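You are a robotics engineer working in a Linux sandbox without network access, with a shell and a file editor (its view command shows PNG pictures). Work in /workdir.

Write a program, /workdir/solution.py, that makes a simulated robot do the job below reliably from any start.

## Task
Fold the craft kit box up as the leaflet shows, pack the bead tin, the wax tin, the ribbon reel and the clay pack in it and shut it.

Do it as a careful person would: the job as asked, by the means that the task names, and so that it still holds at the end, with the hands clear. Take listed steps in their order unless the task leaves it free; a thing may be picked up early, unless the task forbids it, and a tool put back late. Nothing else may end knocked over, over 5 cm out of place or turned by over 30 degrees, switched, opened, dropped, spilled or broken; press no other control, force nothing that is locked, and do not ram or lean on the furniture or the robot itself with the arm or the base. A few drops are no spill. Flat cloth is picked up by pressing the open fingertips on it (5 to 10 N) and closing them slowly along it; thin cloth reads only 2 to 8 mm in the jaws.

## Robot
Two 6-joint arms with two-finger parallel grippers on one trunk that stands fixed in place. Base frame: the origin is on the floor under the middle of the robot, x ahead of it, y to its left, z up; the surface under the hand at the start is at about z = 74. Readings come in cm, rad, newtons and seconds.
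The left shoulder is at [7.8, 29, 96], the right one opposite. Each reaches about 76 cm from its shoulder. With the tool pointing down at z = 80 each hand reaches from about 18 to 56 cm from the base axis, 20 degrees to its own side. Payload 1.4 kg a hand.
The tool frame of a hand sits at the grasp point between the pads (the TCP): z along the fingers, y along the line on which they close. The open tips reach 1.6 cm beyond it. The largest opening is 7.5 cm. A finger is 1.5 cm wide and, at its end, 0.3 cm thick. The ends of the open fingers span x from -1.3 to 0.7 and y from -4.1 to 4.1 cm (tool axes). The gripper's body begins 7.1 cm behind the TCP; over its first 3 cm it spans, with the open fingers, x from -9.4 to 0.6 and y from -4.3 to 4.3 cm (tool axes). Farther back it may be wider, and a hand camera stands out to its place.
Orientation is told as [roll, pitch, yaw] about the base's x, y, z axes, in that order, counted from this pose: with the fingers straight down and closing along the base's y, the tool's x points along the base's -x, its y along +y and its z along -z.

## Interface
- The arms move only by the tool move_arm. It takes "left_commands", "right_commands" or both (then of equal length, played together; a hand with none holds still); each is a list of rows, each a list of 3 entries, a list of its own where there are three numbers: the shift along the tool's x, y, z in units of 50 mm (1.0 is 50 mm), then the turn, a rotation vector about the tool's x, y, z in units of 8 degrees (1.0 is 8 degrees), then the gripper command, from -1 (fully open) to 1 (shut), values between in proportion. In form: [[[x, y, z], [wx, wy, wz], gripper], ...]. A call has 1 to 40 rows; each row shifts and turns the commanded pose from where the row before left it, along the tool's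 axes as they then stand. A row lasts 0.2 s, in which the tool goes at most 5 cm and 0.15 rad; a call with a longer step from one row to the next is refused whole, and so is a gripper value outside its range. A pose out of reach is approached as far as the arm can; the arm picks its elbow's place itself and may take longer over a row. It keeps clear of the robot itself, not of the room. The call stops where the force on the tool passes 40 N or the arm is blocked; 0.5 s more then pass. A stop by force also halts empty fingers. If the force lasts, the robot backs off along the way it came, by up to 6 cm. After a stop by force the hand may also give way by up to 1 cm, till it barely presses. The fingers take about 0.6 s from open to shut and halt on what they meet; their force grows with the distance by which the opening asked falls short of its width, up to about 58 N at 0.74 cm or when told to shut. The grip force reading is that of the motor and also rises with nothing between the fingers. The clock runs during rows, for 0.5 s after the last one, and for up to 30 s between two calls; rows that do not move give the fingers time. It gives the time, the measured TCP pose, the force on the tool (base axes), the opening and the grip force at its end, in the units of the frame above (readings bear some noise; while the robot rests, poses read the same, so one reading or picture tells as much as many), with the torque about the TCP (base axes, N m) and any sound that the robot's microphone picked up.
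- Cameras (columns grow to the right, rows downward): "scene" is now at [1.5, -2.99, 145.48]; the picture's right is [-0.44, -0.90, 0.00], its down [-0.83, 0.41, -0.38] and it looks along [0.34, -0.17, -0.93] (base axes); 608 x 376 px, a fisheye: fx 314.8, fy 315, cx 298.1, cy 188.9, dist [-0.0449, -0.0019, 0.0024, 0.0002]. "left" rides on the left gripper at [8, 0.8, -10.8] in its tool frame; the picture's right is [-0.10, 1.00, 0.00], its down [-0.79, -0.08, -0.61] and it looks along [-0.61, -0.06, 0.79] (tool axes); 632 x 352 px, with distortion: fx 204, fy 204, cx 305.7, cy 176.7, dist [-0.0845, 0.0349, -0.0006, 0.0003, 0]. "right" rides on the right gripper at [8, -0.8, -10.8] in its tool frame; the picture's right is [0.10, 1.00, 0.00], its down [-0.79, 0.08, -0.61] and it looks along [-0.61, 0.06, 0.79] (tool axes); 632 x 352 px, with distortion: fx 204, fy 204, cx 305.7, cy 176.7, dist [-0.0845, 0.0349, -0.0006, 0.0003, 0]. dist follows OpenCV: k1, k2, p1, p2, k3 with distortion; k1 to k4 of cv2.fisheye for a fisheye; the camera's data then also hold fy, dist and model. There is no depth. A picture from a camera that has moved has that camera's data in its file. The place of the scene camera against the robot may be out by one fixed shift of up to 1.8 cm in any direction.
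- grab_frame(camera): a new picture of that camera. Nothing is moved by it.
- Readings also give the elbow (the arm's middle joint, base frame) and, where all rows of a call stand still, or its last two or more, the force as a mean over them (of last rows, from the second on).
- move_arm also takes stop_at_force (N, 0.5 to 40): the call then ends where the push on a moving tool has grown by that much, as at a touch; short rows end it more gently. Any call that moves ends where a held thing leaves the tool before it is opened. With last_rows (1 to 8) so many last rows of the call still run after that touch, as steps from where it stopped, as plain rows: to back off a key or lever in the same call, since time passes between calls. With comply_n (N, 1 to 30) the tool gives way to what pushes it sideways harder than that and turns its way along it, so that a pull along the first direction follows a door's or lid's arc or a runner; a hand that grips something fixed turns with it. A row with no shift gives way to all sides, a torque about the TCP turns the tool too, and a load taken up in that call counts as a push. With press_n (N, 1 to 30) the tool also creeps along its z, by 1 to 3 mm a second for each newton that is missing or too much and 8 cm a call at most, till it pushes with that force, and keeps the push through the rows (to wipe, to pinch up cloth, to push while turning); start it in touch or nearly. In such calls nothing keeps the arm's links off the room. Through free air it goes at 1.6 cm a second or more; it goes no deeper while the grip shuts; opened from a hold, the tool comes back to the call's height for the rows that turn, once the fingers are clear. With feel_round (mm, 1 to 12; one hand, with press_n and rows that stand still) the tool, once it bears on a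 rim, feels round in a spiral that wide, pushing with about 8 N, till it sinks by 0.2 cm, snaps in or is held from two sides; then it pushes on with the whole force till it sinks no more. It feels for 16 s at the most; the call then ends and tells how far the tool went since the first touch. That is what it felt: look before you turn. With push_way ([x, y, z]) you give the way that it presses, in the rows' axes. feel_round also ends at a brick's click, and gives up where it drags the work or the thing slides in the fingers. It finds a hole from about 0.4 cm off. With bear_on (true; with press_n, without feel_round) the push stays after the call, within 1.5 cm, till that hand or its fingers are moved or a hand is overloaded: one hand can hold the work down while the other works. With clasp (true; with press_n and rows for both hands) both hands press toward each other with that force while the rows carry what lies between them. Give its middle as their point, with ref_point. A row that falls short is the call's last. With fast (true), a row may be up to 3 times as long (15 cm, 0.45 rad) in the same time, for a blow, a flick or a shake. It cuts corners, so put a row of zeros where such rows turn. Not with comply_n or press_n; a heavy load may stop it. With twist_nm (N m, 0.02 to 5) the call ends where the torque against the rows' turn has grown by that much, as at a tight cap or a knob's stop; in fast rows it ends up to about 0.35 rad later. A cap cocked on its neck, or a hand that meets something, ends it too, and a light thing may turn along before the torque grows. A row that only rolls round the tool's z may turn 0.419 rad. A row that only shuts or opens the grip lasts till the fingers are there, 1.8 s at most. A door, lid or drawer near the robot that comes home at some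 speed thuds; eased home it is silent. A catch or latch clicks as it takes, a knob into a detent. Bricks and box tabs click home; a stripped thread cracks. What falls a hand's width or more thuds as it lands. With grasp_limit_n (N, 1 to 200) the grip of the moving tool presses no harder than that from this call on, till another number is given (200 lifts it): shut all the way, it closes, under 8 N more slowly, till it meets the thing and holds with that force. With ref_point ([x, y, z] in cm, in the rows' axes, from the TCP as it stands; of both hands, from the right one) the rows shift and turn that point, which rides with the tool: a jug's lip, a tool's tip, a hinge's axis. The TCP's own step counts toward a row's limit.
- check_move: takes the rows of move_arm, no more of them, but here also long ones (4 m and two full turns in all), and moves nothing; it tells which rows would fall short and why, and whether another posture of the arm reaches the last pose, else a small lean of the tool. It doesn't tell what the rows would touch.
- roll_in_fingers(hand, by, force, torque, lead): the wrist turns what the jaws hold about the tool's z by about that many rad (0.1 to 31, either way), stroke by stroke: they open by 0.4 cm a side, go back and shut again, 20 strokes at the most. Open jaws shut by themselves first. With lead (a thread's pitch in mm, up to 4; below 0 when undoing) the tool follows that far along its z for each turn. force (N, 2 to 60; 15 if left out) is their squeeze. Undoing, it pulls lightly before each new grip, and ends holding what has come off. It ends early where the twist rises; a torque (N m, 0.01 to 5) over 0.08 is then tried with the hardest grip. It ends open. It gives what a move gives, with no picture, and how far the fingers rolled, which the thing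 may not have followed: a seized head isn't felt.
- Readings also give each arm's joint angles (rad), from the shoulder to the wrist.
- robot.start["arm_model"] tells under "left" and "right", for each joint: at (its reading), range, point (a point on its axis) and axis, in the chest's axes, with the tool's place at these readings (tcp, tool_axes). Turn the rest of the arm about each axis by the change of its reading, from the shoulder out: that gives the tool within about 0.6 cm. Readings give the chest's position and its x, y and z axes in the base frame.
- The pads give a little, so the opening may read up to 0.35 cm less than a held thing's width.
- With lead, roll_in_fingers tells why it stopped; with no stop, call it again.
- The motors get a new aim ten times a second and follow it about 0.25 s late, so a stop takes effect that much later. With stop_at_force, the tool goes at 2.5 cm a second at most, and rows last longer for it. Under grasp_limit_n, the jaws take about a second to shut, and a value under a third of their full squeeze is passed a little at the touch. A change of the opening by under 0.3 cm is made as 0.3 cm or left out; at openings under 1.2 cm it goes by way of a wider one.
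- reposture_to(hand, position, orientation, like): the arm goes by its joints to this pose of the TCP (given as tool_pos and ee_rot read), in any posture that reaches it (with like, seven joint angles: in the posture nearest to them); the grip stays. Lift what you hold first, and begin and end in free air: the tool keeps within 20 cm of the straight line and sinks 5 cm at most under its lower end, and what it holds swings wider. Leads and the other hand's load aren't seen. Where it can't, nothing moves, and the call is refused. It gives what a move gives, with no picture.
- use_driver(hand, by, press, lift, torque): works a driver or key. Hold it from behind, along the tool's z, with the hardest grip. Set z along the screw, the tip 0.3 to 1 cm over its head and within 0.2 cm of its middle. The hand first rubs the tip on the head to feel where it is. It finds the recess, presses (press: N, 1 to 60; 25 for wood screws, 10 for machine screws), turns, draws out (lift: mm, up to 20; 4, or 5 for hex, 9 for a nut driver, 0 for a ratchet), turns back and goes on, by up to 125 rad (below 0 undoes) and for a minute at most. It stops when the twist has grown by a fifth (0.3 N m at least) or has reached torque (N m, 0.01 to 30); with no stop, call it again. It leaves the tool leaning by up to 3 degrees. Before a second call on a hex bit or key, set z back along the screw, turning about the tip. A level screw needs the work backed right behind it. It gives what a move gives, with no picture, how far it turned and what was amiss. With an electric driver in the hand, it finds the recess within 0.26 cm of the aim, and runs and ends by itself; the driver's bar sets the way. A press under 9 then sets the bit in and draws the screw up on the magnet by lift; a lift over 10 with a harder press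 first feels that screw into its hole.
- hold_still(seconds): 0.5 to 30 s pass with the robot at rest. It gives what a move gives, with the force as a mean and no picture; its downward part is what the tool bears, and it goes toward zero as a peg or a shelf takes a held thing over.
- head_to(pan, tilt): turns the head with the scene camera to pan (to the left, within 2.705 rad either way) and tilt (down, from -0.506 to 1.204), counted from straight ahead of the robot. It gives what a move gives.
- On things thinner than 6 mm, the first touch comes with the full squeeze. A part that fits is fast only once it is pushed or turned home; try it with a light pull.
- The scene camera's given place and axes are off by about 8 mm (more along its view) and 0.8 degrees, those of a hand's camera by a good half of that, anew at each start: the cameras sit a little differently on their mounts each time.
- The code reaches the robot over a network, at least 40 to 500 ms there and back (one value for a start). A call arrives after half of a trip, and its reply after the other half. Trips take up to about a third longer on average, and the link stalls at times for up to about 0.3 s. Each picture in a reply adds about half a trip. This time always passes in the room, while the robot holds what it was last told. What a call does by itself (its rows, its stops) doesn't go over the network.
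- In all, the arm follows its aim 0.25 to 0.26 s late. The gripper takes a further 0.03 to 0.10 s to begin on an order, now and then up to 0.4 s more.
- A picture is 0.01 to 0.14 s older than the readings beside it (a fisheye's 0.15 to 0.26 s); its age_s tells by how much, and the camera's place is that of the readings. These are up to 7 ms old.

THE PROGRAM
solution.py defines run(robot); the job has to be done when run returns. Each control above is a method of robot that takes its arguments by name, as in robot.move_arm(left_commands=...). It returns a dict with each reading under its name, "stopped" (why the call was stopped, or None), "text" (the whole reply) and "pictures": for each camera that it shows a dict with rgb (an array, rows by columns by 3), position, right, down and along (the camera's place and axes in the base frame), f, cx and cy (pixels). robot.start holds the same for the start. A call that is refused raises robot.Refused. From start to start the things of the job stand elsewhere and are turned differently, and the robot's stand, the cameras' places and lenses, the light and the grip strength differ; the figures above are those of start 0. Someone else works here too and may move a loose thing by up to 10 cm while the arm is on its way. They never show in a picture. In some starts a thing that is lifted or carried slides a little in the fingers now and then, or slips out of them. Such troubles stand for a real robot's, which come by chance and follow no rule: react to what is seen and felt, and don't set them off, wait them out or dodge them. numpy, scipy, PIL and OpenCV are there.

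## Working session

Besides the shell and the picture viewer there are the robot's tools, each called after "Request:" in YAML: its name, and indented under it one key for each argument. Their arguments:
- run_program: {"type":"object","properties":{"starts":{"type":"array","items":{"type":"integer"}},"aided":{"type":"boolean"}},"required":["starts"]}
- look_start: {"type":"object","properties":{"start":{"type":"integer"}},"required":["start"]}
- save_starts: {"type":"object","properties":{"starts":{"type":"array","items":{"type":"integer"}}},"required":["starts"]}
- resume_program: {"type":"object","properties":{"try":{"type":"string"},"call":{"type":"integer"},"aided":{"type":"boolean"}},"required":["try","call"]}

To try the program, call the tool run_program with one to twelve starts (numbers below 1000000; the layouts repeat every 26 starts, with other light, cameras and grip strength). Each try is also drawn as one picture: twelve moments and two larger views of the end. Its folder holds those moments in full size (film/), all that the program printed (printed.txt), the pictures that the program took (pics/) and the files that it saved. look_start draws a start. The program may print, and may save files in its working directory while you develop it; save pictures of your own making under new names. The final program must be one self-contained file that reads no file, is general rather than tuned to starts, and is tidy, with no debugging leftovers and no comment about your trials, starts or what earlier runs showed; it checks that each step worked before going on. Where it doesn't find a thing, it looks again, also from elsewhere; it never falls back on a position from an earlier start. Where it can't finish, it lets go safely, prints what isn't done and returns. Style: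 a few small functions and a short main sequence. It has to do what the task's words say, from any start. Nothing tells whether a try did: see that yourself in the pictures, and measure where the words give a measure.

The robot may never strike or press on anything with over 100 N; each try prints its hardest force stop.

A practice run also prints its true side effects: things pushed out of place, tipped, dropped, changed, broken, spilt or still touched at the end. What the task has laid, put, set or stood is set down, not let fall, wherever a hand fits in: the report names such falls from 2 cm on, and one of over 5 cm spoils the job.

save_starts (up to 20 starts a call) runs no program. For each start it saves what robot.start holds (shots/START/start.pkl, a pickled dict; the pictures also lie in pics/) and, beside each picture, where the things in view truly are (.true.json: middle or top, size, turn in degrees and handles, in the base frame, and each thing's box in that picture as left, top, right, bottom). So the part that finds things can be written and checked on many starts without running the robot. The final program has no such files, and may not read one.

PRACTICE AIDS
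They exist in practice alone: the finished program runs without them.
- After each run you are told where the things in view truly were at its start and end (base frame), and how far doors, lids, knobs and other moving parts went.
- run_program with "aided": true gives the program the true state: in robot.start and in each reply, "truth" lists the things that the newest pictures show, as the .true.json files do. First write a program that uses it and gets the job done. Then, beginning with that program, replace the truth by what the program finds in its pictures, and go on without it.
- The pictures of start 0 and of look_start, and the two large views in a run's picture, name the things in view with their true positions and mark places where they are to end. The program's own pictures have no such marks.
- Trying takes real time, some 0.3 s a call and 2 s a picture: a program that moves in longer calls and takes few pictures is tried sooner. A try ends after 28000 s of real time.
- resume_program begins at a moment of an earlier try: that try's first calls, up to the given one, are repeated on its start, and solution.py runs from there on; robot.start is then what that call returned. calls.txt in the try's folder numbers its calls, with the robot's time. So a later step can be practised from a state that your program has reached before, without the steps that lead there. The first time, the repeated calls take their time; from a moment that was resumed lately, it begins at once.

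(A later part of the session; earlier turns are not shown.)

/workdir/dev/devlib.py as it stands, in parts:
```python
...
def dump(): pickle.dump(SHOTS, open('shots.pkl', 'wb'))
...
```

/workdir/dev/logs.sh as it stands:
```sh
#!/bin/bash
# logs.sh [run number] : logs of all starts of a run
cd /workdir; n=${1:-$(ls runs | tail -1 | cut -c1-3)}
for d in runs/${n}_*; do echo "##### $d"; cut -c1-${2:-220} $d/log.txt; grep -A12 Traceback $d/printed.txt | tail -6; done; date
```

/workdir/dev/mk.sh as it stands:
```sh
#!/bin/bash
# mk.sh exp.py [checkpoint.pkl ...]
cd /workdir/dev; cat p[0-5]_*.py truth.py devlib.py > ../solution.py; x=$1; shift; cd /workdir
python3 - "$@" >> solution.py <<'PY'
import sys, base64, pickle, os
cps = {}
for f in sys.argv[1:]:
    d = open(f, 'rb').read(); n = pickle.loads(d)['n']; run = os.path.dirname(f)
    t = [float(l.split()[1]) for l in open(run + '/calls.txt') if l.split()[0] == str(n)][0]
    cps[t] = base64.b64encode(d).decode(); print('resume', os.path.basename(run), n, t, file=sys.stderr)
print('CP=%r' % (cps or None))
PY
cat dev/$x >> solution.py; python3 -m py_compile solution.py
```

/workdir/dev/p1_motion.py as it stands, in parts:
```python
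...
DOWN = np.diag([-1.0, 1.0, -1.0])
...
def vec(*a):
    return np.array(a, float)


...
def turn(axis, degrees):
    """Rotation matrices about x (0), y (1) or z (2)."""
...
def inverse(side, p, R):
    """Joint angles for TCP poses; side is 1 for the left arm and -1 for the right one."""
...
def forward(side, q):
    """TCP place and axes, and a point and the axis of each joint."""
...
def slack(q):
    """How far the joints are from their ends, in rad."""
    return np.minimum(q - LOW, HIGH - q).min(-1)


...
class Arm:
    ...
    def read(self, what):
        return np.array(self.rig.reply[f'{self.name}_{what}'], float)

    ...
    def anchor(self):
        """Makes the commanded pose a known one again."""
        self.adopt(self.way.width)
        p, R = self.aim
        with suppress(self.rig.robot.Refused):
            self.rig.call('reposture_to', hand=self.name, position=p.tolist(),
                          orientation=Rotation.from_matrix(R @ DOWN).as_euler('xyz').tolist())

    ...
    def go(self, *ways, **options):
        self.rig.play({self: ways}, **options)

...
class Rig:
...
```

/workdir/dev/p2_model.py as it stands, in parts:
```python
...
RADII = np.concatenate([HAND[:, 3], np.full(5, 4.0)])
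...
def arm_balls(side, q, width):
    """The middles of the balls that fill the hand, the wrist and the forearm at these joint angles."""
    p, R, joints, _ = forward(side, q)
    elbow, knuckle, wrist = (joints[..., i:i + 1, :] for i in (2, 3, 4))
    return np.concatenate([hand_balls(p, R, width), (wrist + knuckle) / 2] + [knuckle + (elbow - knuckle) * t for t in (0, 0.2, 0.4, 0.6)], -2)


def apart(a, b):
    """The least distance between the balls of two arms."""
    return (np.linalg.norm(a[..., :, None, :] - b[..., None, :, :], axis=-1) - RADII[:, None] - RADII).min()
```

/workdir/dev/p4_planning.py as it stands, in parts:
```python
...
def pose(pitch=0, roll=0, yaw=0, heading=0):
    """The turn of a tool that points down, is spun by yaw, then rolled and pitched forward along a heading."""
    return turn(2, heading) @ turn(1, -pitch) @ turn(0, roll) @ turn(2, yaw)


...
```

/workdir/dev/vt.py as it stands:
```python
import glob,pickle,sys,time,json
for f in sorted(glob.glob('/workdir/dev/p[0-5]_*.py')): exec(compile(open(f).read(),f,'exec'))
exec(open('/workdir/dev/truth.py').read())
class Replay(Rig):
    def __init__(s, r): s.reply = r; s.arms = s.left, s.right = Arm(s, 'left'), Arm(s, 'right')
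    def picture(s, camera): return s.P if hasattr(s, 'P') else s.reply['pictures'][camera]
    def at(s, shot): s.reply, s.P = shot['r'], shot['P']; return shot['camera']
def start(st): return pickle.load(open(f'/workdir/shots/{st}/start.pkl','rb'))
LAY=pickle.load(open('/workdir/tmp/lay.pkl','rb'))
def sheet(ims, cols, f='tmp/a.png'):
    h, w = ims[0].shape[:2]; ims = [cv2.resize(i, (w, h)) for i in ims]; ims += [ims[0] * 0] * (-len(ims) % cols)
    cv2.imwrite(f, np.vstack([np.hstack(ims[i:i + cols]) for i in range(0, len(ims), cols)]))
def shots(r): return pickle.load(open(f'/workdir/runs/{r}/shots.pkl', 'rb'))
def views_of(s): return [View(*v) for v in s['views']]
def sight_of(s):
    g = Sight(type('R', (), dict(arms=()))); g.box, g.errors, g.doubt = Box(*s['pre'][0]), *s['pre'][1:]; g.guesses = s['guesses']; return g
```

Request:
resume_program:
  try: "052_start13"
  call: 130
  aided: true

```text
start 13: the program ran to its end; ended at 634 s after 197 calls; force stops 0; side effects: none; picture: runs/054_start13/film.png
truly, at the start (base frame, cm): craft kit box middle [33.1, 12.2, 74.1], turned -91.0 degrees; bead tin middle [41.2, -22.7, 75.3], turned -39.0 degrees; craft kit box inside top [33.3, 12.2, 74.3], turned -91.0 degrees; wax tin middle [48.7, -28.7, 75.3], turned -39.0 degrees; ribbon reel middle [47.2, -15.2, 75.3], turned -39.0 degrees; clay pack middle [54.7, -21.2, 75.3], turned -39.0 degrees; craft kit box front wall middle [23.0, 12.3, 74.1], turned to -0.0 degrees (shut 90.0, open 0.0); craft kit box right front ear middle [22.7, 1.3, 74.1], turned to -0.0 degrees (shut 90.0, open 0.0); craft kit box wall top middle [20.3, 12.4, 74.1], turned to -0.0 degrees (shut 90.0, open 0.0); craft kit box right side middle [32.9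, 1.1, 74.1], turned to 0.0 degrees (shut 90.0, open 0.0); craft kit box inner wall middle [17.6, 12.4, 74.1], turned to 0.0 degrees (shut 90.0, open 0.0); craft kit box left front ear middle [23.0, 23.4, 74.1], turned to -0.0 degrees (shut 90.0, open 0.0); craft kit box left side middle [33.2, 23.3, 74.1], turned to 0.0 degrees (shut 90.0, open 0.0); craft kit box back wall middle [43.2, 12.1, 74.1], turned to -0.0 degrees (shut 90.0, open 0.0); craft kit box right back ear middle [43.0, 1.0, 74.1], turned to 0.0 degrees (shut 90.0, open 0.0); craft kit box left back ear middle [43.3, 23.1, 74.1], turned to 0.0 degrees (shut 90.0, open 0.0)
truly, at the end (base frame, cm): craft kit box middle [50.5, 5.4, 74.2], turned -125.0 degrees; bead tin middle [41.2, -22.7, 75.3], turned -39.0 degrees; craft kit box inside top [50.7, 5.3, 74.3], turned -125.0 degrees; wax tin middle [48.7, -28.7, 75.3], turned -39.0 degrees; ribbon reel middle [47.2, -15.2, 75.3], turned -39.0 degrees; clay pack middle [54.7, -21.2, 75.3], turned -39.0 degrees; craft kit box inner wall middle [37.8, 14.2, 74.2], turned to 0.0 degrees (shut 90.0, open 0.0); craft kit box left front ear middle [47.3, 18.7, 76.5], turned to 0.5 degrees (shut 90.0, open 0.0); craft kit box wall top middle [40.0, 12.7, 74.2], turned to -0.0 degrees (shut 90.0, open 0.0); supplies tray middle [48.0, -21.9, 74.5], turned -39.0 degrees; craft kit box front wall middle [42.3, 11.1, 74.2], turned to 0.0 degrees (shut 90.0, open 0.0); craft kit box right front ear middle [39.2, 5.0, 76.9], turned to 52.2 degrees (shut 90.0, open 0.0); craft kit box left side middle [55.7, 12.8, 76.5], turned to 79.4 degrees (shut 90.0, open 0.0); box folding leaflet middle [56.7, 48.1, 87.3], turned -89.0 degrees; craft kit box right side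 middle [45.3, -2.1, 76.5], turned to 79.6 degrees (shut 90.0, open 0.0); craft kit box right back ear middle [53.0, -4.2, 77.0], turned to 85.2 degrees (shut 90.0, open 0.0)
truly, parts that move: craft kit box front wall turns from 90 (shut) to 0 (open) degrees: -0 at the start, -0 to 0.3 on the way, 0 at the end; craft kit box right front ear turns from 90 (shut) to 0 (open) degrees: -0 at the start, -19.2 to 97.6 on the way, 52.2 at the end; craft kit box wall top turns from 90 (shut) to 0 (open) degrees: -0 at the start, -0 to -0 on the way, -0 at the end; craft kit box right side turns from 90 (shut) to 0 (open) degrees: 0 at the start, 0 to 143.9 on the way, 79.6 at the end; craft kit box inner wall turns from 90 (shut) to 0 (open) degrees: 0 at the start, 0 to 0 on the way, 0 at the end; craft kit box left front ear turns from 90 (shut) to 0 (open) degrees: -0 at the start, -12.1 to 1.1 on the way, 0.5 at the end; craft kit box left side turns from 90 (shut) to 0 (open) degrees: 0 at the start, 0 to 141.9 on the way, 79.4 at the end; craft kit box back wall turns from 90 (shut) to 0 (open) degrees: -0 at the start, -0.7 to 0.1 on the way, -0 at the end
```

```bash
cd /workdir && dev/logs.sh 053 170; dev/logs.sh 054 170
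```

```text
##### runs/053_start0
   slide l0 38,19,-11 37,12,-11 37,12,-11
   plans l01 r28(0, 30, 120, (0, 0)) r9(0, 20)
 rbe sweep c165 t373 #4 [38.8 12.4 y-10] LS84 RS74 rfe-7 rbe67
 rbe press c172 t388 #6 [37.8 12.2 y-15] 
   plans l01 r9(0, 20)
 rbe press c188 t419 #10 [38.0 11.9 y-13] RS76 rbe85
   slide l0 37,12,-13 37,6,27 37,7,26
   plans r0-1 l8(330, 15, 300, (30, 30)) l4(0, -10)
   look 15 l True -1.3,-0.4,0.6,0.1 {'RS': '76/84'}
   look 16 ls True -0.9,-0.4,0.5,0.0 {'lbe': '56/62', 'RS': '76/84'}
 lbe sweep c212 t471 #16 [38.2 6.9 y26] LS74 lbe62 RS84
   look 17 l True -1.0,-0.3,-0.1,0.0 {'RS': '76/84'}
   look 18 ls True -0.9,-0.2,-0.1,0.0 {'RS': '76/84'}
 lbe press c219 t486 #18 [38.2 6.9 y26] LS78 lbe88
   slide l2 37,7,26 55,15,-4 55,15,-4
   plans l21 r7(150, 15, 60, (30, 15)) r4(0, 40)
   look 24 rs True -0.8,-0.2,-0.4,0.0 {'rfe': '4/56'}
 rfe sweep c242 t538 #24 [55.9 15.1 y-4] LS84 RS76 rfe56
   look 25 lrs True -0.9,-0.2,-0.3,0.0 {'rfe': '4/56'}
   plans l21 r7(150, 15, 60, (30, 15)) r4(0, 40)
   look 26 l True -0.9,-0.3,0.0,0.0 {'rfe': '4/56'}
   look 27 r True -1.0,-0.4,0.1,0.0 {'rfe': '3/56'}
 rfe sweep c258 t575 #28 [56.0 15.1 y-4] rfe58
 rfe press c265 t594 #30 [56.8 15.2 y-2] 
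   plans l21 r4(0, 40)
 rfe press c281 t628 #34 [57.6 15.7 y0] RS81
   plans l21 r4(0, 40)
 rfe press c297 t662 #38 [58.5 16.0 y2] rfe60
   plans l21 r4(0, 40)
   look 42 rs True -0.9,-0.4,0.3,0.0 {'rfe': '68/62'}
 rfe press c313 t696 #42 [58.8 16.4 y2] RS72 rfe62
   plans l21 r4(0, 40)
   look 46 rs True -1.0,-0.3,-0.2,0.0 {'rfe': '97/88'}
 rfe press c329 t730 #46 [59.2 16.3 y4] RS67 rfe89
   slide l2 58,16,4 52,12,34 52,12,34
   plans r3-1 l8(210, 15, 240, (30, 30)) l4(0, 40)
   look 51 l True -1.1,-0.6,0.3,0.0 {'RS': '67/84'}
   STOP 349 stopped in row 5 (left hand): the force on the tool passed its limit at 40 N (the readings are from after the stop); the
   HALTED c349 stopped in row 5 (le
   look 52 s True -1.1,-0.1,-0.3,0.0 {'RS': '67/82'}
 lfe sweep c358 t793 #52 [53.3 12.9 y33] LS78 RS82
   plans r3-1 l8(210, 15, 240, (30, 30)) l4(0, 40)
   look 53 r True -1.1,-0.1,-1.0,0.0 {'RS': '67/82'}
   look 54 l True -1.2,-0.5,0.8,0.0 {'RS': '67/85'}
   STOP 365 stopped in row 5 (left hand): the force on the tool passed its limit at 40 N (the readings are from after the stop); the
   HALTED c365 stopped in row 5 (le
   look 55 s True -1.1,-0.0,-0.0,0.0 {'RS': '67/82'}
 lfe sweep c374 t830 #55 [53.3 13.3 y31] 
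   plans r3-1 l8(210, 15, 240, (30, 30)) l4(0, 40)
   look 56 r True -1.1,-0.0,-0.4,0.0 {'RS': '68/82'}
   look 57 l True -1.2,-0.5,0.5,0.0 {'RS': '68/85'}
   STOP 382 stopped in row 5 (left hand): the force on the tool passed its limit at 44 N (the readings are from after the stop); the
   HALTED c382 stopped in row 5 (le
   look 58 s True -1.1,-0.0,-0.8,0.0 {'RS': '68/82'}
 lfe sweep c391 t868 #58 [53.3 13.8 y30] 
   plans r4-1 l11(30, 15, 0, (30, 30)) l4(0, 40)
   look 59 r True -1.1,-0.0,-1.3,0.0 {'RS': '68/82'}
   STOP 395 stopped in row 3 (right hand): the arm was blocked; the commanded pose is now the measured one
   HALTED c395 stopped in row 3 (ri
   look 60 s True -1.1,-0.0,-0.5,0.0 {'RS': '68/82'}
   plans r4-1 l11(30, 15, 0, (30, 30)) l4(0, 40)
   look 61 r True -1.1,-0.1,-0.8,0.0 {'RS': '68/82'}
   STOP 405 stopped in row 3 (right hand): the arm was blocked; the commanded pose is now the measured one
   HALTED c405 stopped in row 3 (ri
   look 62 s True -1.1,-0.0,-0.2,0.0 {'RS': '68/82'}
   plans r4-1 l11(30, 15, 0, (30, 30)) l4(0, 40)
   look 63 r True -1.1,-0.1,-0.4,0.0 {'RS': '68/82'}
   STOP 415 stopped in row 3 (right hand): the arm was blocked; the commanded pose is now the measured one
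   HALTED c415 stopped in row 3 (ri
FAILED the left front ear is not folded in
last [53.3 15.6 y25] 
end real 1437
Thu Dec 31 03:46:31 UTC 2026
##### runs/054_start13
   slide l0 33,14,-4 34,9,-14 34,9,-14
   plans l01 r14(30, 15, 60, (30, 15)) r4(0, 0)
   look 4 rs True -0.5,0.6,0.3,0.0 {'rbe': '0/65'}
 rbe sweep c150 t302 #4 [35.4 8.8 y-13] LS85 RS74 rfe-7 rbe65
   look 5 lrs True -0.5,0.8,0.3,0.0 {'rbe': '0/65'}
   plans l01 r14(30, 15, 60, (30, 15)) r6(0, 10)
   look 6 l True -0.5,0.9,0.3,0.0 {'rbe': '0/65'}
   look 7 r True -0.6,0.8,0.6,0.0 {'rbe': '0/65'}
 rbe sweep c166 t331 #8 [35.5 9.0 y-13] 
 rbe press c173 t345 #10 [35.4 9.0 y-13] RS77 rbe86
   slide l0 35,10,-12 37,0,28 37,1,27
   plans r0-1 l8(330, 15, 300, (30, 30)) l4(0, -10)
   look 15 l True -0.6,0.8,1.8,0.1 {'RS': '77/84'}
   look 16 ls True -0.6,1.0,1.2,0.1 {'RS': '77/84'}
 lbe sweep c197 t393 #16 [37.3 0.4 y26] LS75 lbe64 RS84
   look 17 l True -0.7,1.0,0.7,0.1 {'RS': '77/84'}
   look 18 ls True -0.5,1.1,-0.4,0.1 {'RS': '77/84'}
 lbe press c204 t406 #18 [37.3 0.4 y27] LS78 lbe89
   slide r0 37,1,27 55,6,-33 55,6,-33
   plans l31 r7(150, 15, 60, (30, 15)) r3(180, 40)
   TEXT 226 right hand out of reach, approached as far as the arm can: row 1 (row 1: the arm would meet the other arm; short by 0.7 cm and 0.052 rad)
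   HALTED c226 a pose is out of rea
   TEXT 233 left hand out of reach, approached as far as the arm can: row 5 (row 5: the arm would meet the other arm; short by 3.4 cm and 0.087 rad)
   TEXT 239 left hand out of reach, approached as far as the arm can: row 2 (row 2: the arm would meet the other arm; short by 0.7 cm and 0.017 rad)
   TEXT 245 left hand out of reach, approached as far as the arm can: row 2 (row 2: the arm would meet the other arm; short by 2.9 cm and 0.07 rad)
   TEXT 251 left hand out of reach, approached as far as the arm can: row 2 (row 2: the arm would meet the other arm; short by 0.8 cm and 0.017 rad)
 rfe sweep c253 t480 #24 [59.5 3.5 y-34] RS78 rfe53
   slide r2 59,5,-34 49,6,-34 50,7,-35
   plans l21 r3(180, 40)
   TEXT 262 left hand out of reach, approached as far as the arm can: row 8 (row 8: the arm can't take that pose from this posture; short by 2.9 cm and 0.07 rad)
   HALTED c262 a pose is out of rea
   plans l21 r3(180, 30)
   TEXT 273 right hand out of reach, approached as far as the arm can: row 26 (row 26: the arm would meet the other arm; short by 1.0 cm and 0.052 rad)
   HALTED c273 a pose is out of rea
   plans l21 r3(180, 40)
   TEXT 287 right hand out of reach, approached as far as the arm can: row 23 (row 23: the arm would meet the other arm; short by 0.5 cm and 0.017 rad)
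   HALTED c287 a pose is out of rea
   plans l21 r3(180, 40)
   TEXT 301 right hand out of reach, approached as far as the arm can: row 24 (row 24: the arm would meet the other arm; short by 1.8 cm and 0.087 rad)
   HALTED c301 a pose is out of rea
   plans l21 r3(180, 30)
   TEXT 315 right hand out of reach, approached as far as the arm can: row 27 (row 27: the arm would meet the other arm; short by 1.8 cm and 0.087 rad)
   HALTED c315 a pose is out of rea
FAILED the right front ear is not folded in
last [50.5 5.4 y-35] RS80
end real 872
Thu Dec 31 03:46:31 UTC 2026
```

```bash
cd /workdir && cat dev/mont.py; ls runs/053_start0 | head -20; grep -n "^34[5-9]\|^36[2-5]\|^39[3-5]" runs/053_start0/moves.txt; grep "^22[0-7]\|^27[0-3]" runs/054_start13/moves.txt
```

```text
import cv2, numpy as np, sys, glob
# usage: mont.py out cols scale files...
out, cols, sc = sys.argv[1], int(sys.argv[2]), float(sys.argv[3])
ims=[]
for f in sys.argv[4:]:
    im=cv2.imread(f)
    if 'left' in f.split('/')[-1] or 'right' in f.split('/')[-1]: im=cv2.rotate(im,cv2.ROTATE_180)
    c=np.zeros((376,632,3),np.uint8)
    if im.shape[0]>376 or im.shape[1]>632: 
        k=min(376/im.shape[0],632/im.shape[1]); im=cv2.resize(im,None,fx=k,fy=k,interpolation=cv2.INTER_AREA)
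    c[:im.shape[0],:im.shape[1]]=im[:376,:632]
    c=cv2.resize(c,None,fx=sc,fy=sc,interpolation=cv2.INTER_CUBIC if sc>1 else cv2.INTER_AREA)
    cv2.putText(c,f.split('/')[-1][:-4],(5,18),0,0.55,(0,255,0),2)
    ims.append(c)
while len(ims)%cols: ims.append(np.zeros_like(ims[0]))
cv2.imwrite(out,np.vstack([np.hstack(ims[i:i+cols]) for i in range(0,len(ims),cols)]))
calls.txt
film
film.png
log.txt
look000l.jpg
look001l.jpg
look001s.jpg
look002l.jpg
look003r.jpg
look004r.jpg
look004s.jpg
look005r.jpg
look006r.jpg
look006s.jpg
look007l.jpg
look007r.jpg
look007s.jpg
look008l.jpg
look009r.jpg
look010r.jpg
113:345 r rows 9 t767.8 at 54.3,3.3,76.0 miss -0.3,0.1,-0.4 lead 0.3,0.1,0.8 1 deg want 0,0,0 F 1,-0,0 w0.2/0.0 g36
114:346 r rows 3 t769.2 at 54.1,3.2,75.6 miss -0.5,-0.1,-0.8 lead -4.3,-3.3,-5.7 12 deg want 0,0,-12 F 4,1,11 w0.2/0.0 g35
115:347 l rows 20 t774.0 at 35.4,16.3,80.7 miss -0.4,0.3,-0.6 lead -0.3,-0.4,-0.2 2 deg want 0,0,0 F -0,1,1 w0.0/0.0 g28
116:349 l rows 5 t776.7 at 34.5,16.4,74.9 miss -1.3,0.2,-0.4 lead 0.5,-0.0,-0.2 2 deg want 0,0,0 F -3,2,5 w0.0/0.0 g0
125:362 r rows 3 t804.8 at 54.3,3.6,76.5 miss -0.1,-0.1,0.0 lead -5.1,-3.6,-7.2 14 deg want 0,0,-12 F 1,2,13 w0.2/0.0 g36
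126:363 l rows 22 t810.4 at 35.5,17.3,80.9 miss -0.4,0.2,-0.4 lead -0.3,-0.4,-0.3 2 deg want 0,0,0 F -0,-0,1 w0.0/0.0 g44
127:365 l rows 5 t813.1 at 35.1,17.2,75.2 miss -0.7,0.1,-0.1 lead -0.2,-0.2,-0.5 1 deg want 0,0,0 F 1,0,-0 w0.0/0.0 g0
147:394 r rows 10 t878.6 at 59.2,7.6,76.8 miss 0.1,0.2,0.4 lead -0.6,-0.3,-1.8 1 deg want 0,0,0 F 0,-0,4 w0.2/0.0 g36
148:395 r rows 3 t880.5 at 59.2,7.6,76.9 miss 0.1,0.2,0.4 lead -7.3,-5.2,-11.2 21 deg want 0,0,-12 F -1,-1,3 w0.2/0.0 g36
220 l rows 10 t439.9 at 57.3,14.4,76.3 miss -0.4,-0.2,-0.2 lead -0.3,0.2,-1.3 1 deg want 0,0,0 F 0,0,4 w0.2/0.0 g34
221 l rows 3 t441.1 at 57.2,14.6,75.9 miss -0.5,0.0,-0.5 lead -5.5,2.0,-6.4 13 deg want 0,0,-12 F 0,0,14 w0.2/0.0 g35
222 r rows 18 t446.2 at 38.4,1.0,80.5 miss -0.6,-0.6,-0.8 lead 0.2,0.1,-0.3 1 deg want 0,0,0 F 0,-1,1 w0.0/0.0 g26
224 r rows 5 t448.2 at 38.3,0.8,74.7 miss -0.6,-0.7,-0.6 lead 0.2,0.2,-0.3 1 deg want 0,0,0 F 1,0,1 w0.0/0.0 g27
225 r rows 18 t452.4 at 47.0,6.2,77.0 miss 0.3,0.7,0.5 lead -0.3,-0.9,-1.2 3 deg want 0,0,0 F -2,-1,0 w0.0/0.0 g27
226 r rows 13 t453.2 at 46.7,5.8,76.8 miss 1.7,-0.4,-5.7 lead -1.8,0.7,6.9 13 deg want 0,0,0 F -2,-2,1 w0.0/0.0 g27
271 l rows 10 t521.6 at 52.9,16.0,76.3 miss -0.1,-0.0,-0.2 lead -0.5,-0.1,-1.2 1 deg want 0,0,0 F -1,1,4 w0.2/0.0 g34
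272 l rows 3 t522.8 at 52.8,16.1,76.0 miss -0.2,0.0,-0.5 lead -3.6,1.2,-4.9 9 deg want 0,0,-12 F 3,-0,16 w0.2/0.0 g34
273 r rows 32 t528.7 at 39.6,-0.4,86.5 miss 3.6,-8.2,4.5 lead -3.3,9.0,-5.0 28 deg want 0,0,0 F -2,-2,0 w5.0/5.0 g0
```

```bash
cd /workdir && python3 dev/mont.py tmp/a.png 3 1 runs/053_start0/look{024r,024s,025l,030r,030s,051l}.jpg runs/054_start13/look{004r,004s,005l}.jpg
```

```text
(no output)
```

View /workdir/tmp/a.png

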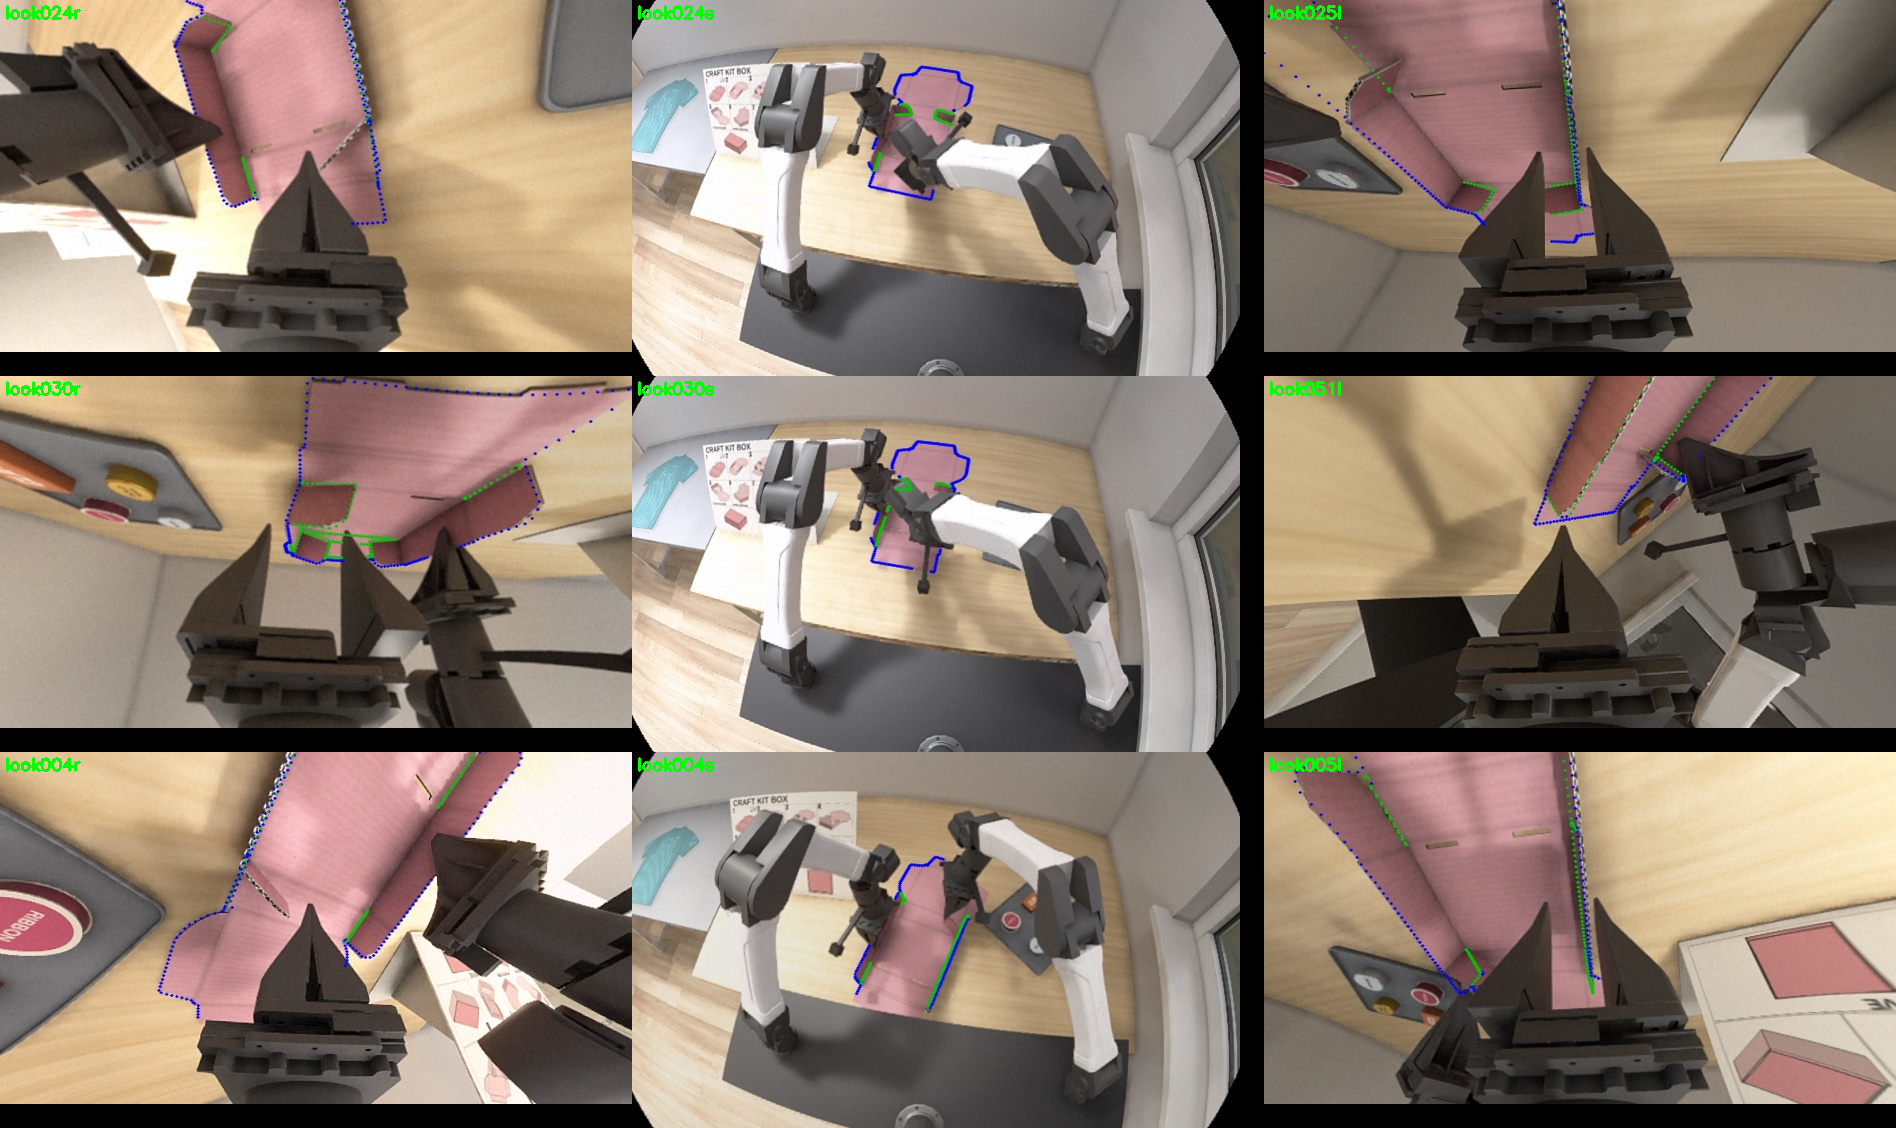

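```bash
cd /workdir && awk '$1>=250 && $1<=285' runs/053_start0/moves.txt | cut -c1-140; awk '$1>=165 && $1<=188' runs/053_start0/moves.txt | cut -c1-140; python3 dev/mont.py tmp/a.png 3 1 runs/053_start0/look{029r,028r,033r,050r,052s,054l}.jpg
```

```text
250 l rows 9 t558.9 at 52.6,23.7,76.2 miss -0.1,-0.1,-0.2 lead -0.6,-0.1,-1.0 1 deg want 0,0,0 F -1,1,3 w0.2/0.0 g36
251 l rows 3 t560.3 at 52.4,23.7,76.0 miss -0.2,-0.1,-0.5 lead -4.0,0.6,-4.5 9 deg want 0,0,-12 F 0,-0,13 w0.2/0.0 g36
252 r rows 21 t565.4 at 42.4,3.0,80.9 miss -0.3,-0.3,-0.4 lead -0.4,0.2,-0.8 1 deg want 0,0,0 F -1,-0,0 w0.0/0.0 g28
254 r rows 5 t567.7 at 42.1,2.7,74.6 miss -0.6,-0.5,-0.7 lead -0.2,0.3,-0.5 1 deg want 0,0,0 F 0,1,1 w0.0/0.0 g28
255 r rows 18 t572.1 at 47.9,11.4,77.2 miss 0.3,0.8,0.7 lead -0.3,-0.9,-1.5 3 deg want 0,0,0 F -1,-2,1 w0.0/0.0 g28
256 r rows 13 t575.5 at 45.9,10.5,82.2 miss 0.2,0.1,-0.3 lead -0.0,0.2,1.8 1 deg want 0,0,0 F 0,0,-0 w0.0/0.0 g28
259 r rows 29 t584.7 at 42.3,8.1,82.0 miss 0.0,0.1,0.0 lead -0.1,-0.1,-0.6 1 deg want 0,0,0 F -1,-2,-0 w5.0/5.0 g0
261 r rows 6 t587.2 at 41.9,7.9,75.3 miss -0.3,-0.2,-0.2 lead -0.2,-0.3,-1.1 1 deg want 0,0,0 F 0,0,1 w5.0/5.0 g0
262 r rows 14 t590.8 at 49.0,7.3,75.6 miss -2.1,0.3,0.1 lead 2.0,-0.6,-0.9 2 deg want 0,0,0 F -8,-3,4 w1.5/1.5 g0
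263 r rows 15 t594.6 at 44.2,7.9,81.6 miss 0.1,-0.1,-0.4 lead 0.1,0.5,1.9 2 deg want 0,0,0 F 0,0,-1 w5.1/5.0 g0
266 l rows 10 t599.6 at 50.8,24.4,81.5 miss -0.4,-0.0,-0.7 lead -0.3,0.2,1.1 1 deg want 0,0,0 F 2,-0,0 w3.0/3.0 g0
270 r rows 19 t606.0 at 28.9,-28.2,98.0 miss -0.1,-0.2,-0.0 lead -0.7,0.1,0.1 1 deg want 0,0,0 F 0,0,1 w5.1/5.0 g0
271 l rows 3 t607.4 at 52.3,24.7,82.4 miss 0.1,-0.2,0.1 lead -0.1,0.5,-0.7 2 deg want 0,0,0 F -2,0,0 w4.0/4.0 g0
273 l rows 10 t612.1 at 53.0,23.9,76.2 miss -0.0,-0.1,-0.2 lead -0.6,0.0,-1.1 1 deg want 0,0,0 F -0,-0,4 w0.2/0.0 g36
274 l rows 3 t613.5 at 52.9,23.9,76.0 miss -0.2,-0.1,-0.5 lead -4.1,0.7,-4.6 9 deg want 0,0,-12 F 3,0,14 w0.2/0.0 g36
275 r rows 19 t618.1 at 43.0,7.9,81.9 miss -0.2,0.2,-0.1 lead 0.5,0.4,-0.2 2 deg want 0,0,0 F -1,-0,0 w5.1/5.0 g0
277 r rows 6 t620.7 at 42.9,7.6,75.2 miss -0.5,-0.1,-0.3 lead 0.1,-0.3,-1.0 1 deg want 0,0,0 F 0,0,1 w5.1/5.0 g0
278 r rows 15 t624.5 at 50.3,7.2,75.5 miss -2.1,0.2,0.0 lead 1.9,-0.5,-0.8 2 deg want 0,0,0 F -7,-4,3 w1.6/1.5 g0
279 r rows 15 t628.4 at 45.3,7.5,81.4 miss -0.1,-0.3,-0.6 lead 0.3,0.7,2.1 2 deg want 0,0,0 F 0,1,-0 w5.0/5.0 g0
282 l rows 10 t633.5 at 51.3,24.6,81.7 miss -0.2,0.0,-0.5 lead -0.5,0.2,0.9 1 deg want 0,0,0 F 2,-0,0 w3.0/3.0 g0
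166 r rows 10 t378.4 at 49.6,2.2,81.2 miss -0.4,0.1,-0.8 lead 0.5,0.2,1.5 2 deg want 0,0,0 F 3,2,-1 w5.0/5.0 g0
168 r rows 6 t381.0 at 49.6,2.0,75.2 miss -0.4,-0.0,-0.3 lead -0.1,-0.2,-1.1 1 deg want 0,0,0 F -0,-0,0 w5.0/5.0 g0
169 r rows 14 t384.6 at 44.1,2.0,75.8 miss 3.1,-1.1,0.3 lead -2.9,1.3,0.3 4 deg want 0,0,0 F 6,-1,-0 w1.5/1.5 g0
170 r rows 15 t388.4 at 47.8,2.3,81.4 miss -0.2,-0.1,-0.6 lead 0.4,0.1,1.9 2 deg want 0,0,0 F -0,1,-1 w4.9/5.0 g0
173 l rows 9 t393.1 at 36.5,21.2,82.5 miss 0.1,-0.3,0.0 lead 0.3,0.3,0.9 1 deg want 0,0,0 F -0,0,0 w3.0/3.0 g0
177 r rows 13 t398.3 at 28.5,-28.1,98.2 miss -0.5,-0.1,0.2 lead -0.4,0.0,-0.1 1 deg want 0,0,0 F -0,0,0 w4.9/5.0 g0
178 l rows 3 t399.7 at 36.4,21.7,82.5 miss -0.1,-0.3,0.2 lead 0.4,0.3,0.5 1 deg want 0,0,0 F -1,-0,-0 w4.0/4.0 g0
180 l rows 9 t404.5 at 35.9,20.7,76.3 miss -0.4,-0.4,-0.2 lead -0.4,0.2,-0.7 1 deg want 0,0,0 F 1,-0,4 w0.2/0.0 g35
181 l rows 3 t405.9 at 35.9,20.7,76.1 miss -0.3,-0.4,-0.3 lead -0.9,0.6,-2.4 3 deg want 0,0,-12 F 2,1,13 w0.2/0.0 g35
182 r rows 13 t409.3 at 48.3,1.5,82.1 miss -0.1,0.4,0.1 lead 0.5,0.1,-0.6 2 deg want 0,0,0 F -2,-1,-0 w4.9/5.0 g0
184 r rows 6 t411.9 at 48.2,1.4,75.5 miss -0.2,0.2,0.0 lead -0.2,-0.5,-1.5 1 deg want 0,0,0 F -0,0,0 w4.9/5.0 g0
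185 r rows 14 t415.5 at 40.2,2.6,75.2 miss 0.7,-0.2,-0.3 lead -0.6,0.4,0.8 1 deg want 0,0,0 F 2,1,0 w1.5/1.5 g0
186 r rows 15 t419.3 at 46.3,1.5,81.5 miss -0.2,-0.1,-0.5 lead 0.4,0.2,1.9 2 deg want 0,0,0 F -1,0,-0 w5.0/5.0 g0
```

View /workdir/tmp/a.png

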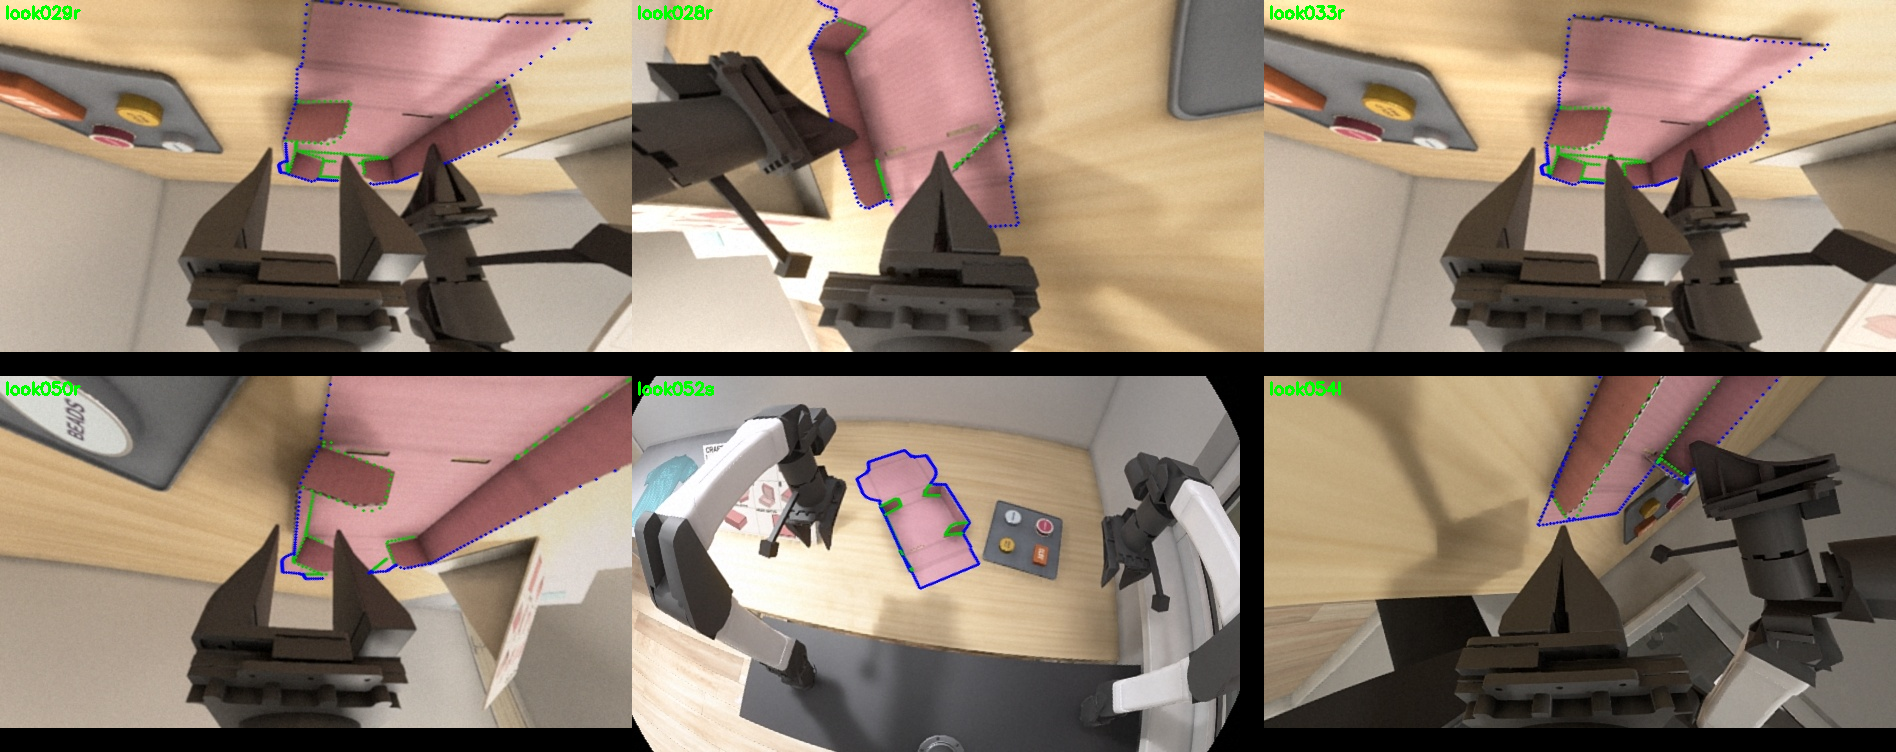

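```bash
cd /workdir && cat > dev/x4.py <<'EOF'
import re
def run(robot):
    rig = Rig(robot); rng = np.random.default_rng(1); out = []
    for arm in rig.arms: arm.anchor(); arm.go(arm.home._replace(width=3), step=3)
    def row(a, b):
        return [(a[1].T @ (b[0] - a[0]) / 5).tolist(), (Rotation.from_matrix(a[1].T @ b[1]).as_rotvec() / np.radians(8)).tolist(), .2]
    zero = [[0, 0, 0], [0, 0, 0], .2]
    def joint_path(arm, q1, n):
        q0 = inverse(arm.side, *arm.aim); ps = [arm.aim] + [forward(arm.side, q0 + (q1 - q0) * t)[:2] for t in np.linspace(0, 1, n + 1)[1:]]
        return [row(a, b) for a, b in zip(ps, ps[1:])]
    def rnd(side):
        return pose(rng.uniform(0, 45), yaw=rng.uniform(-180, 180), heading=rng.uniform(-120, 120) - side * 20) @ DOWN
    t0 = time.time()
    while len(out) < 420 and time.time() - t0 < 420:
        a, b = rig.arms[::rng.choice([1, -1])]
        pa = vec(rng.uniform(28, 58), rng.uniform(-12, 22) * a.side, rng.uniform(78, 84)); Ra = rnd(a.side); qa = inverse(a.side, pa, Ra)
        if slack(qa) < .15: continue
        Rb = rnd(b.side); d = turn(2, rng.uniform(-80, 80)) @ vec(0, b.side, 0); z = rng.uniform(0, 6) * Z
        ps = np.array([pa + z + d * r for r in np.arange(34, 2, -1.)]); qs = inverse(b.side, ps, np.tile(Rb, (len(ps), 1, 1)))
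        A = arm_balls(a.side, qa, 3); gaps = np.array([apart(A, arm_balls(b.side, q, 3)) for q in qs])
        ok = np.nonzero(gaps < -2)[0]
        if gaps[0] < 10 or not len(ok) or slack(qs[:ok[0] + 1]).min() < .12: continue
        first = np.nonzero(gaps > 10)[0]; first = first[first < ok[0]][-1]; ps, qs = ps[first:ok[0] + 1], qs[first:ok[0] + 1]
        ra = joint_path(a, qa, 4) + [zero] * (3 + len(ps)); rb = [zero] * 4 + joint_path(b, qs[0], 4) + [row((p, Rb), (p2, Rb)) for p, p2 in zip(ps, ps[1:])]
        try: text = robot.check_move(**{a.name + '_commands': ra, b.name + '_commands': rb})['text']
        except robot.Refused as e: text = 'REFUSED ' + str(e)
        out.append((a.side, qa, qs, text))
    pickle.dump(out, open('probe.pkl', 'wb'))
EOF
dev/mk.sh x4.py
```

```text
(no output)
```

Request:
run_program:
  starts: [0]

```text
start 0: the program ran to its end; ended at 128 s after 424 calls; force stops 0; side effects: none; picture: runs/055_start0/film.png
truly, at the start (base frame, cm): craft kit box middle [37.7, 16.8, 74.1], turned -98.0 degrees; bead tin middle [58.1, -12.1, 75.3], turned 171.0 degrees; craft kit box inside top [37.9, 16.8, 74.3], turned -98.0 degrees; wax tin middle [48.6, -10.6, 75.3], turned 171.0 degrees; ribbon reel middle [56.5, -21.6, 75.3], turned 171.0 degrees; clay pack middle [47.0, -20.1, 75.3], turned 171.0 degrees; craft kit box front wall middle [27.7, 18.3, 74.1], turned to -0.0 degrees (shut 90.0, open 0.0); craft kit box wall top middle [25.0, 18.6, 74.1], turned to -0.0 degrees (shut 90.0, open 0.0); craft kit box right front ear middle [26.0, 7.3, 74.1], turned to -0.0 degrees (shut 90.0, open 0.0); craft kit box inner wall middle [22.3, 19.0, 74.1], turned to -0.0 degrees (shut 90.0, open 0.0); craft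 kit box right side middle [36.2, 5.9, 74.1], turned to 0.0 degrees (shut 90.0, open 0.0); supplies tray middle [52.6, -16.1, 74.5], turned 171.0 degrees; craft kit box left front ear middle [29.1, 29.2, 74.1], turned to -0.0 degrees (shut 90.0, open 0.0); craft kit box left side middle [39.3, 27.8, 74.1], turned to 0.0 degrees (shut 90.0, open 0.0); craft kit box back wall middle [47.7, 15.4, 74.1], turned to -0.0 degrees (shut 90.0, open 0.0); craft kit box right back ear middle [46.1, 4.5, 74.1], turned to 0.0 degrees (shut 90.0, open 0.0)
truly, at the end (base frame, cm): craft kit box middle [37.7, 16.8, 74.1], turned -98.0 degrees; bead tin middle [58.1, -12.1, 75.3], turned 171.0 degrees; craft kit box inside top [37.9, 16.8, 74.3], turned -98.0 degrees; wax tin middle [48.6, -10.6, 75.3], turned 171.0 degrees; ribbon reel middle [56.5, -21.6, 75.3], turned 171.0 degrees; clay pack middle [47.0, -20.1, 75.3], turned 171.0 degrees; craft kit box left front ear middle [29.1, 29.2, 74.1], turned to -0.0 degrees (shut 90.0, open 0.0); craft kit box front wall middle [27.7, 18.3, 74.1], turned to -0.0 degrees (shut 90.0, open 0.0); craft kit box wall top middle [25.0, 18.6, 74.1], turned to -0.0 degrees (shut 90.0, open 0.0); craft kit box inner wall middle [22.3, 19.0, 74.1], turned to -0.0 degrees (shut 90.0, open 0.0); craft kit box left side middle [39.3, 27.8, 74.1], turned to 0.0 degrees (shut 90.0, open 0.0); craft kit box right front ear middle [26.0, 7.3, 74.1], turned to -0.0 degrees (shut 90.0, open 0.0); craft kit box left back ear middle [49.2, 26.4, 74.1], turned to 0.0 degrees (shut 90.0, open 0.0); craft kit box back wall middle [47.7, 15.4, 74.1], turned to -0.0 degrees (shut 90.0, open 0.0); craft kit box right side middle [36.2, 5.9, 74.1], turned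 to 0.0 degrees (shut 90.0, open 0.0); supplies tray middle [52.6, -16.1, 74.5], turned 171.0 degrees
truly, parts that move: craft kit box front wall turns from 90 (shut) to 0 (open) degrees: -0 at the start, -0 to -0 on the way, -0 at the end; craft kit box wall top turns from 90 (shut) to 0 (open) degrees: -0 at the start, -0 to -0 on the way, -0 at the end; craft kit box right front ear turns from 90 (shut) to 0 (open) degrees: -0 at the start, -0 to -0 on the way, -0 at the end; craft kit box inner wall turns from 90 (shut) to 0 (open) degrees: -0 at the start, -0 to -0 on the way, -0 at the end; craft kit box right side turns from 90 (shut) to 0 (open) degrees: 0 at the start, 0 to 0 on the way, 0 at the end; craft kit box left front ear turns from 90 (shut) to 0 (open) degrees: -0 at the start, -0 to -0 on the way, -0 at the end; craft kit box left side turns from 90 (shut) to 0 (open) degrees: 0 at the start, 0 to 0 on the way, 0 at the end; craft kit box back wall turns from 90 (shut) to 0 (open) degrees: -0 at the start, -0 to -0 on the way, -0 at the end
```

```bash
cd /workdir && cat > tmp/pr.py <<'EOF'
exec(open('/workdir/dev/vt.py').read())
import re, collections
P=pickle.load(open('runs/055_start0/probe.pkl','rb'))
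for p in P[:3]: print(len(p[2]), p[3][:500]); print()
rows=[]
why=collections.Counter()
for side,qa,qs,text in P:
    m=re.findall(r'row (\d+): ([^;]*);', text)
    if not m: why['none']+=1; rows.append((side,qa,qs,None)); continue
    n,w=min((int(a),b) for a,b in m); why[w+('(early)' if n<=8 else '')]+=1
    if n>8 and 'other' in w: rows.append((side,qa,qs,n-8))
print(why)
pickle.dump(rows,open('tmp/probe.pkl','wb'))
g=[];pairs=collections.defaultdict(list)
for side,qa,qs,k in rows:
    if k is None: continue
    A,B=arm_balls(side,qa,3),arm_balls(-side,qs[k],3)
    d=np.linalg.norm(A[:,None]-B,axis=-1)-RADII[:,None]-RADII; g.append(d.min()); pairs[tuple(sorted(np.unravel_index(d.argmin(),d.shape)))].append(d.min())
print(np.percentile(g,[0,5,25,50,75,95,100]))
for k,v in sorted(pairs.items(),key=lambda x:-len(x[1]))[:25]: print(k,len(v),np.percentile(v,[0,50,100]))
EOF
python3 tmp/pr.py
```

```text
17 left hand would fall short: row 16, 17, 18, 19, 20, 21, 22, 23, 24 (row 16: the arm would meet the other arm; short by 0.5 cm and 0.0 rad; another posture of the arm reaches the last pose)

20 right hand would fall short: row 8, 9, 10, 11, 12, 13, 14, 15, 16, 17, 18, 19, 20, 21, 22, 23, 24, 25, 26, 27 (row 8: the arm would meet the robot's body; short by 6.3 cm and 0.157 rad; another posture of the arm reaches the last pose)

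14 left hand would fall short: row 13, 14, 15, 16, 17, 18, 19, 20, 21 (row 13: the arm would meet the other arm; short by 0.4 cm and 0.0 rad; another posture of the arm reaches the last pose)

Counter({'the arm would meet the other arm': 250, 'none': 80, "the arm would meet the robot's body(early)": 70, 'the arm would meet the other arm(early)': 20})
[-2.8 -2.3 -0.8  0.9  3.   5.5  7.1]
(10, 14) 19 [-2.8 -1.3  4.7]
(0, 2) 16 [-1.3  2.3  3.7]
(14, 29) 14 [-2.6 -0.   3.3]
(29, 30) 11 [1.7 5.1 7.1]
(2, 11) 8 [-0.4  3.6  6. ]
(11, 14) 8 [-2.1 -0.6  4.3]
(2, 29) 6 [0.3 2.7 6.3]
(0, 11) 6 [0.  1.9 2.7]
(0, 10) 5 [-0.5  1.3  2.9]
(0, 14) 5 [-0.2  1.9  4.8]
(2, 6) 5 [0.6 2.7 4.7]
(1, 2) 4 [-0.3  2.2  3.3]
(0, 5) 4 [0.6 3.8 4.5]
(2, 21) 4 [-2.1  1.1  5. ]
(2, 10) 4 [1.1 3.1 4.7]
(0, 21) 4 [-0.4  0.2  5.8]
(9, 14) 4 [-2.2 -2.1  1.3]
(30, 30) 4 [1.2 4.7 5. ]
(2, 28) 4 [-1.6 -0.2  0.8]
(1, 20) 3 [-2.2 -1.8 -0.7]
(13, 14) 3 [-1.8  0.1  0.3]
(2, 14) 3 [-0.3  0.1  4.3]
(0, 3) 3 [-1.8 -0.2  0.4]
(2, 2) 3 [-0.2  1.2  3.1]
(1, 10) 3 [-0.5  1.9  1.9]
```

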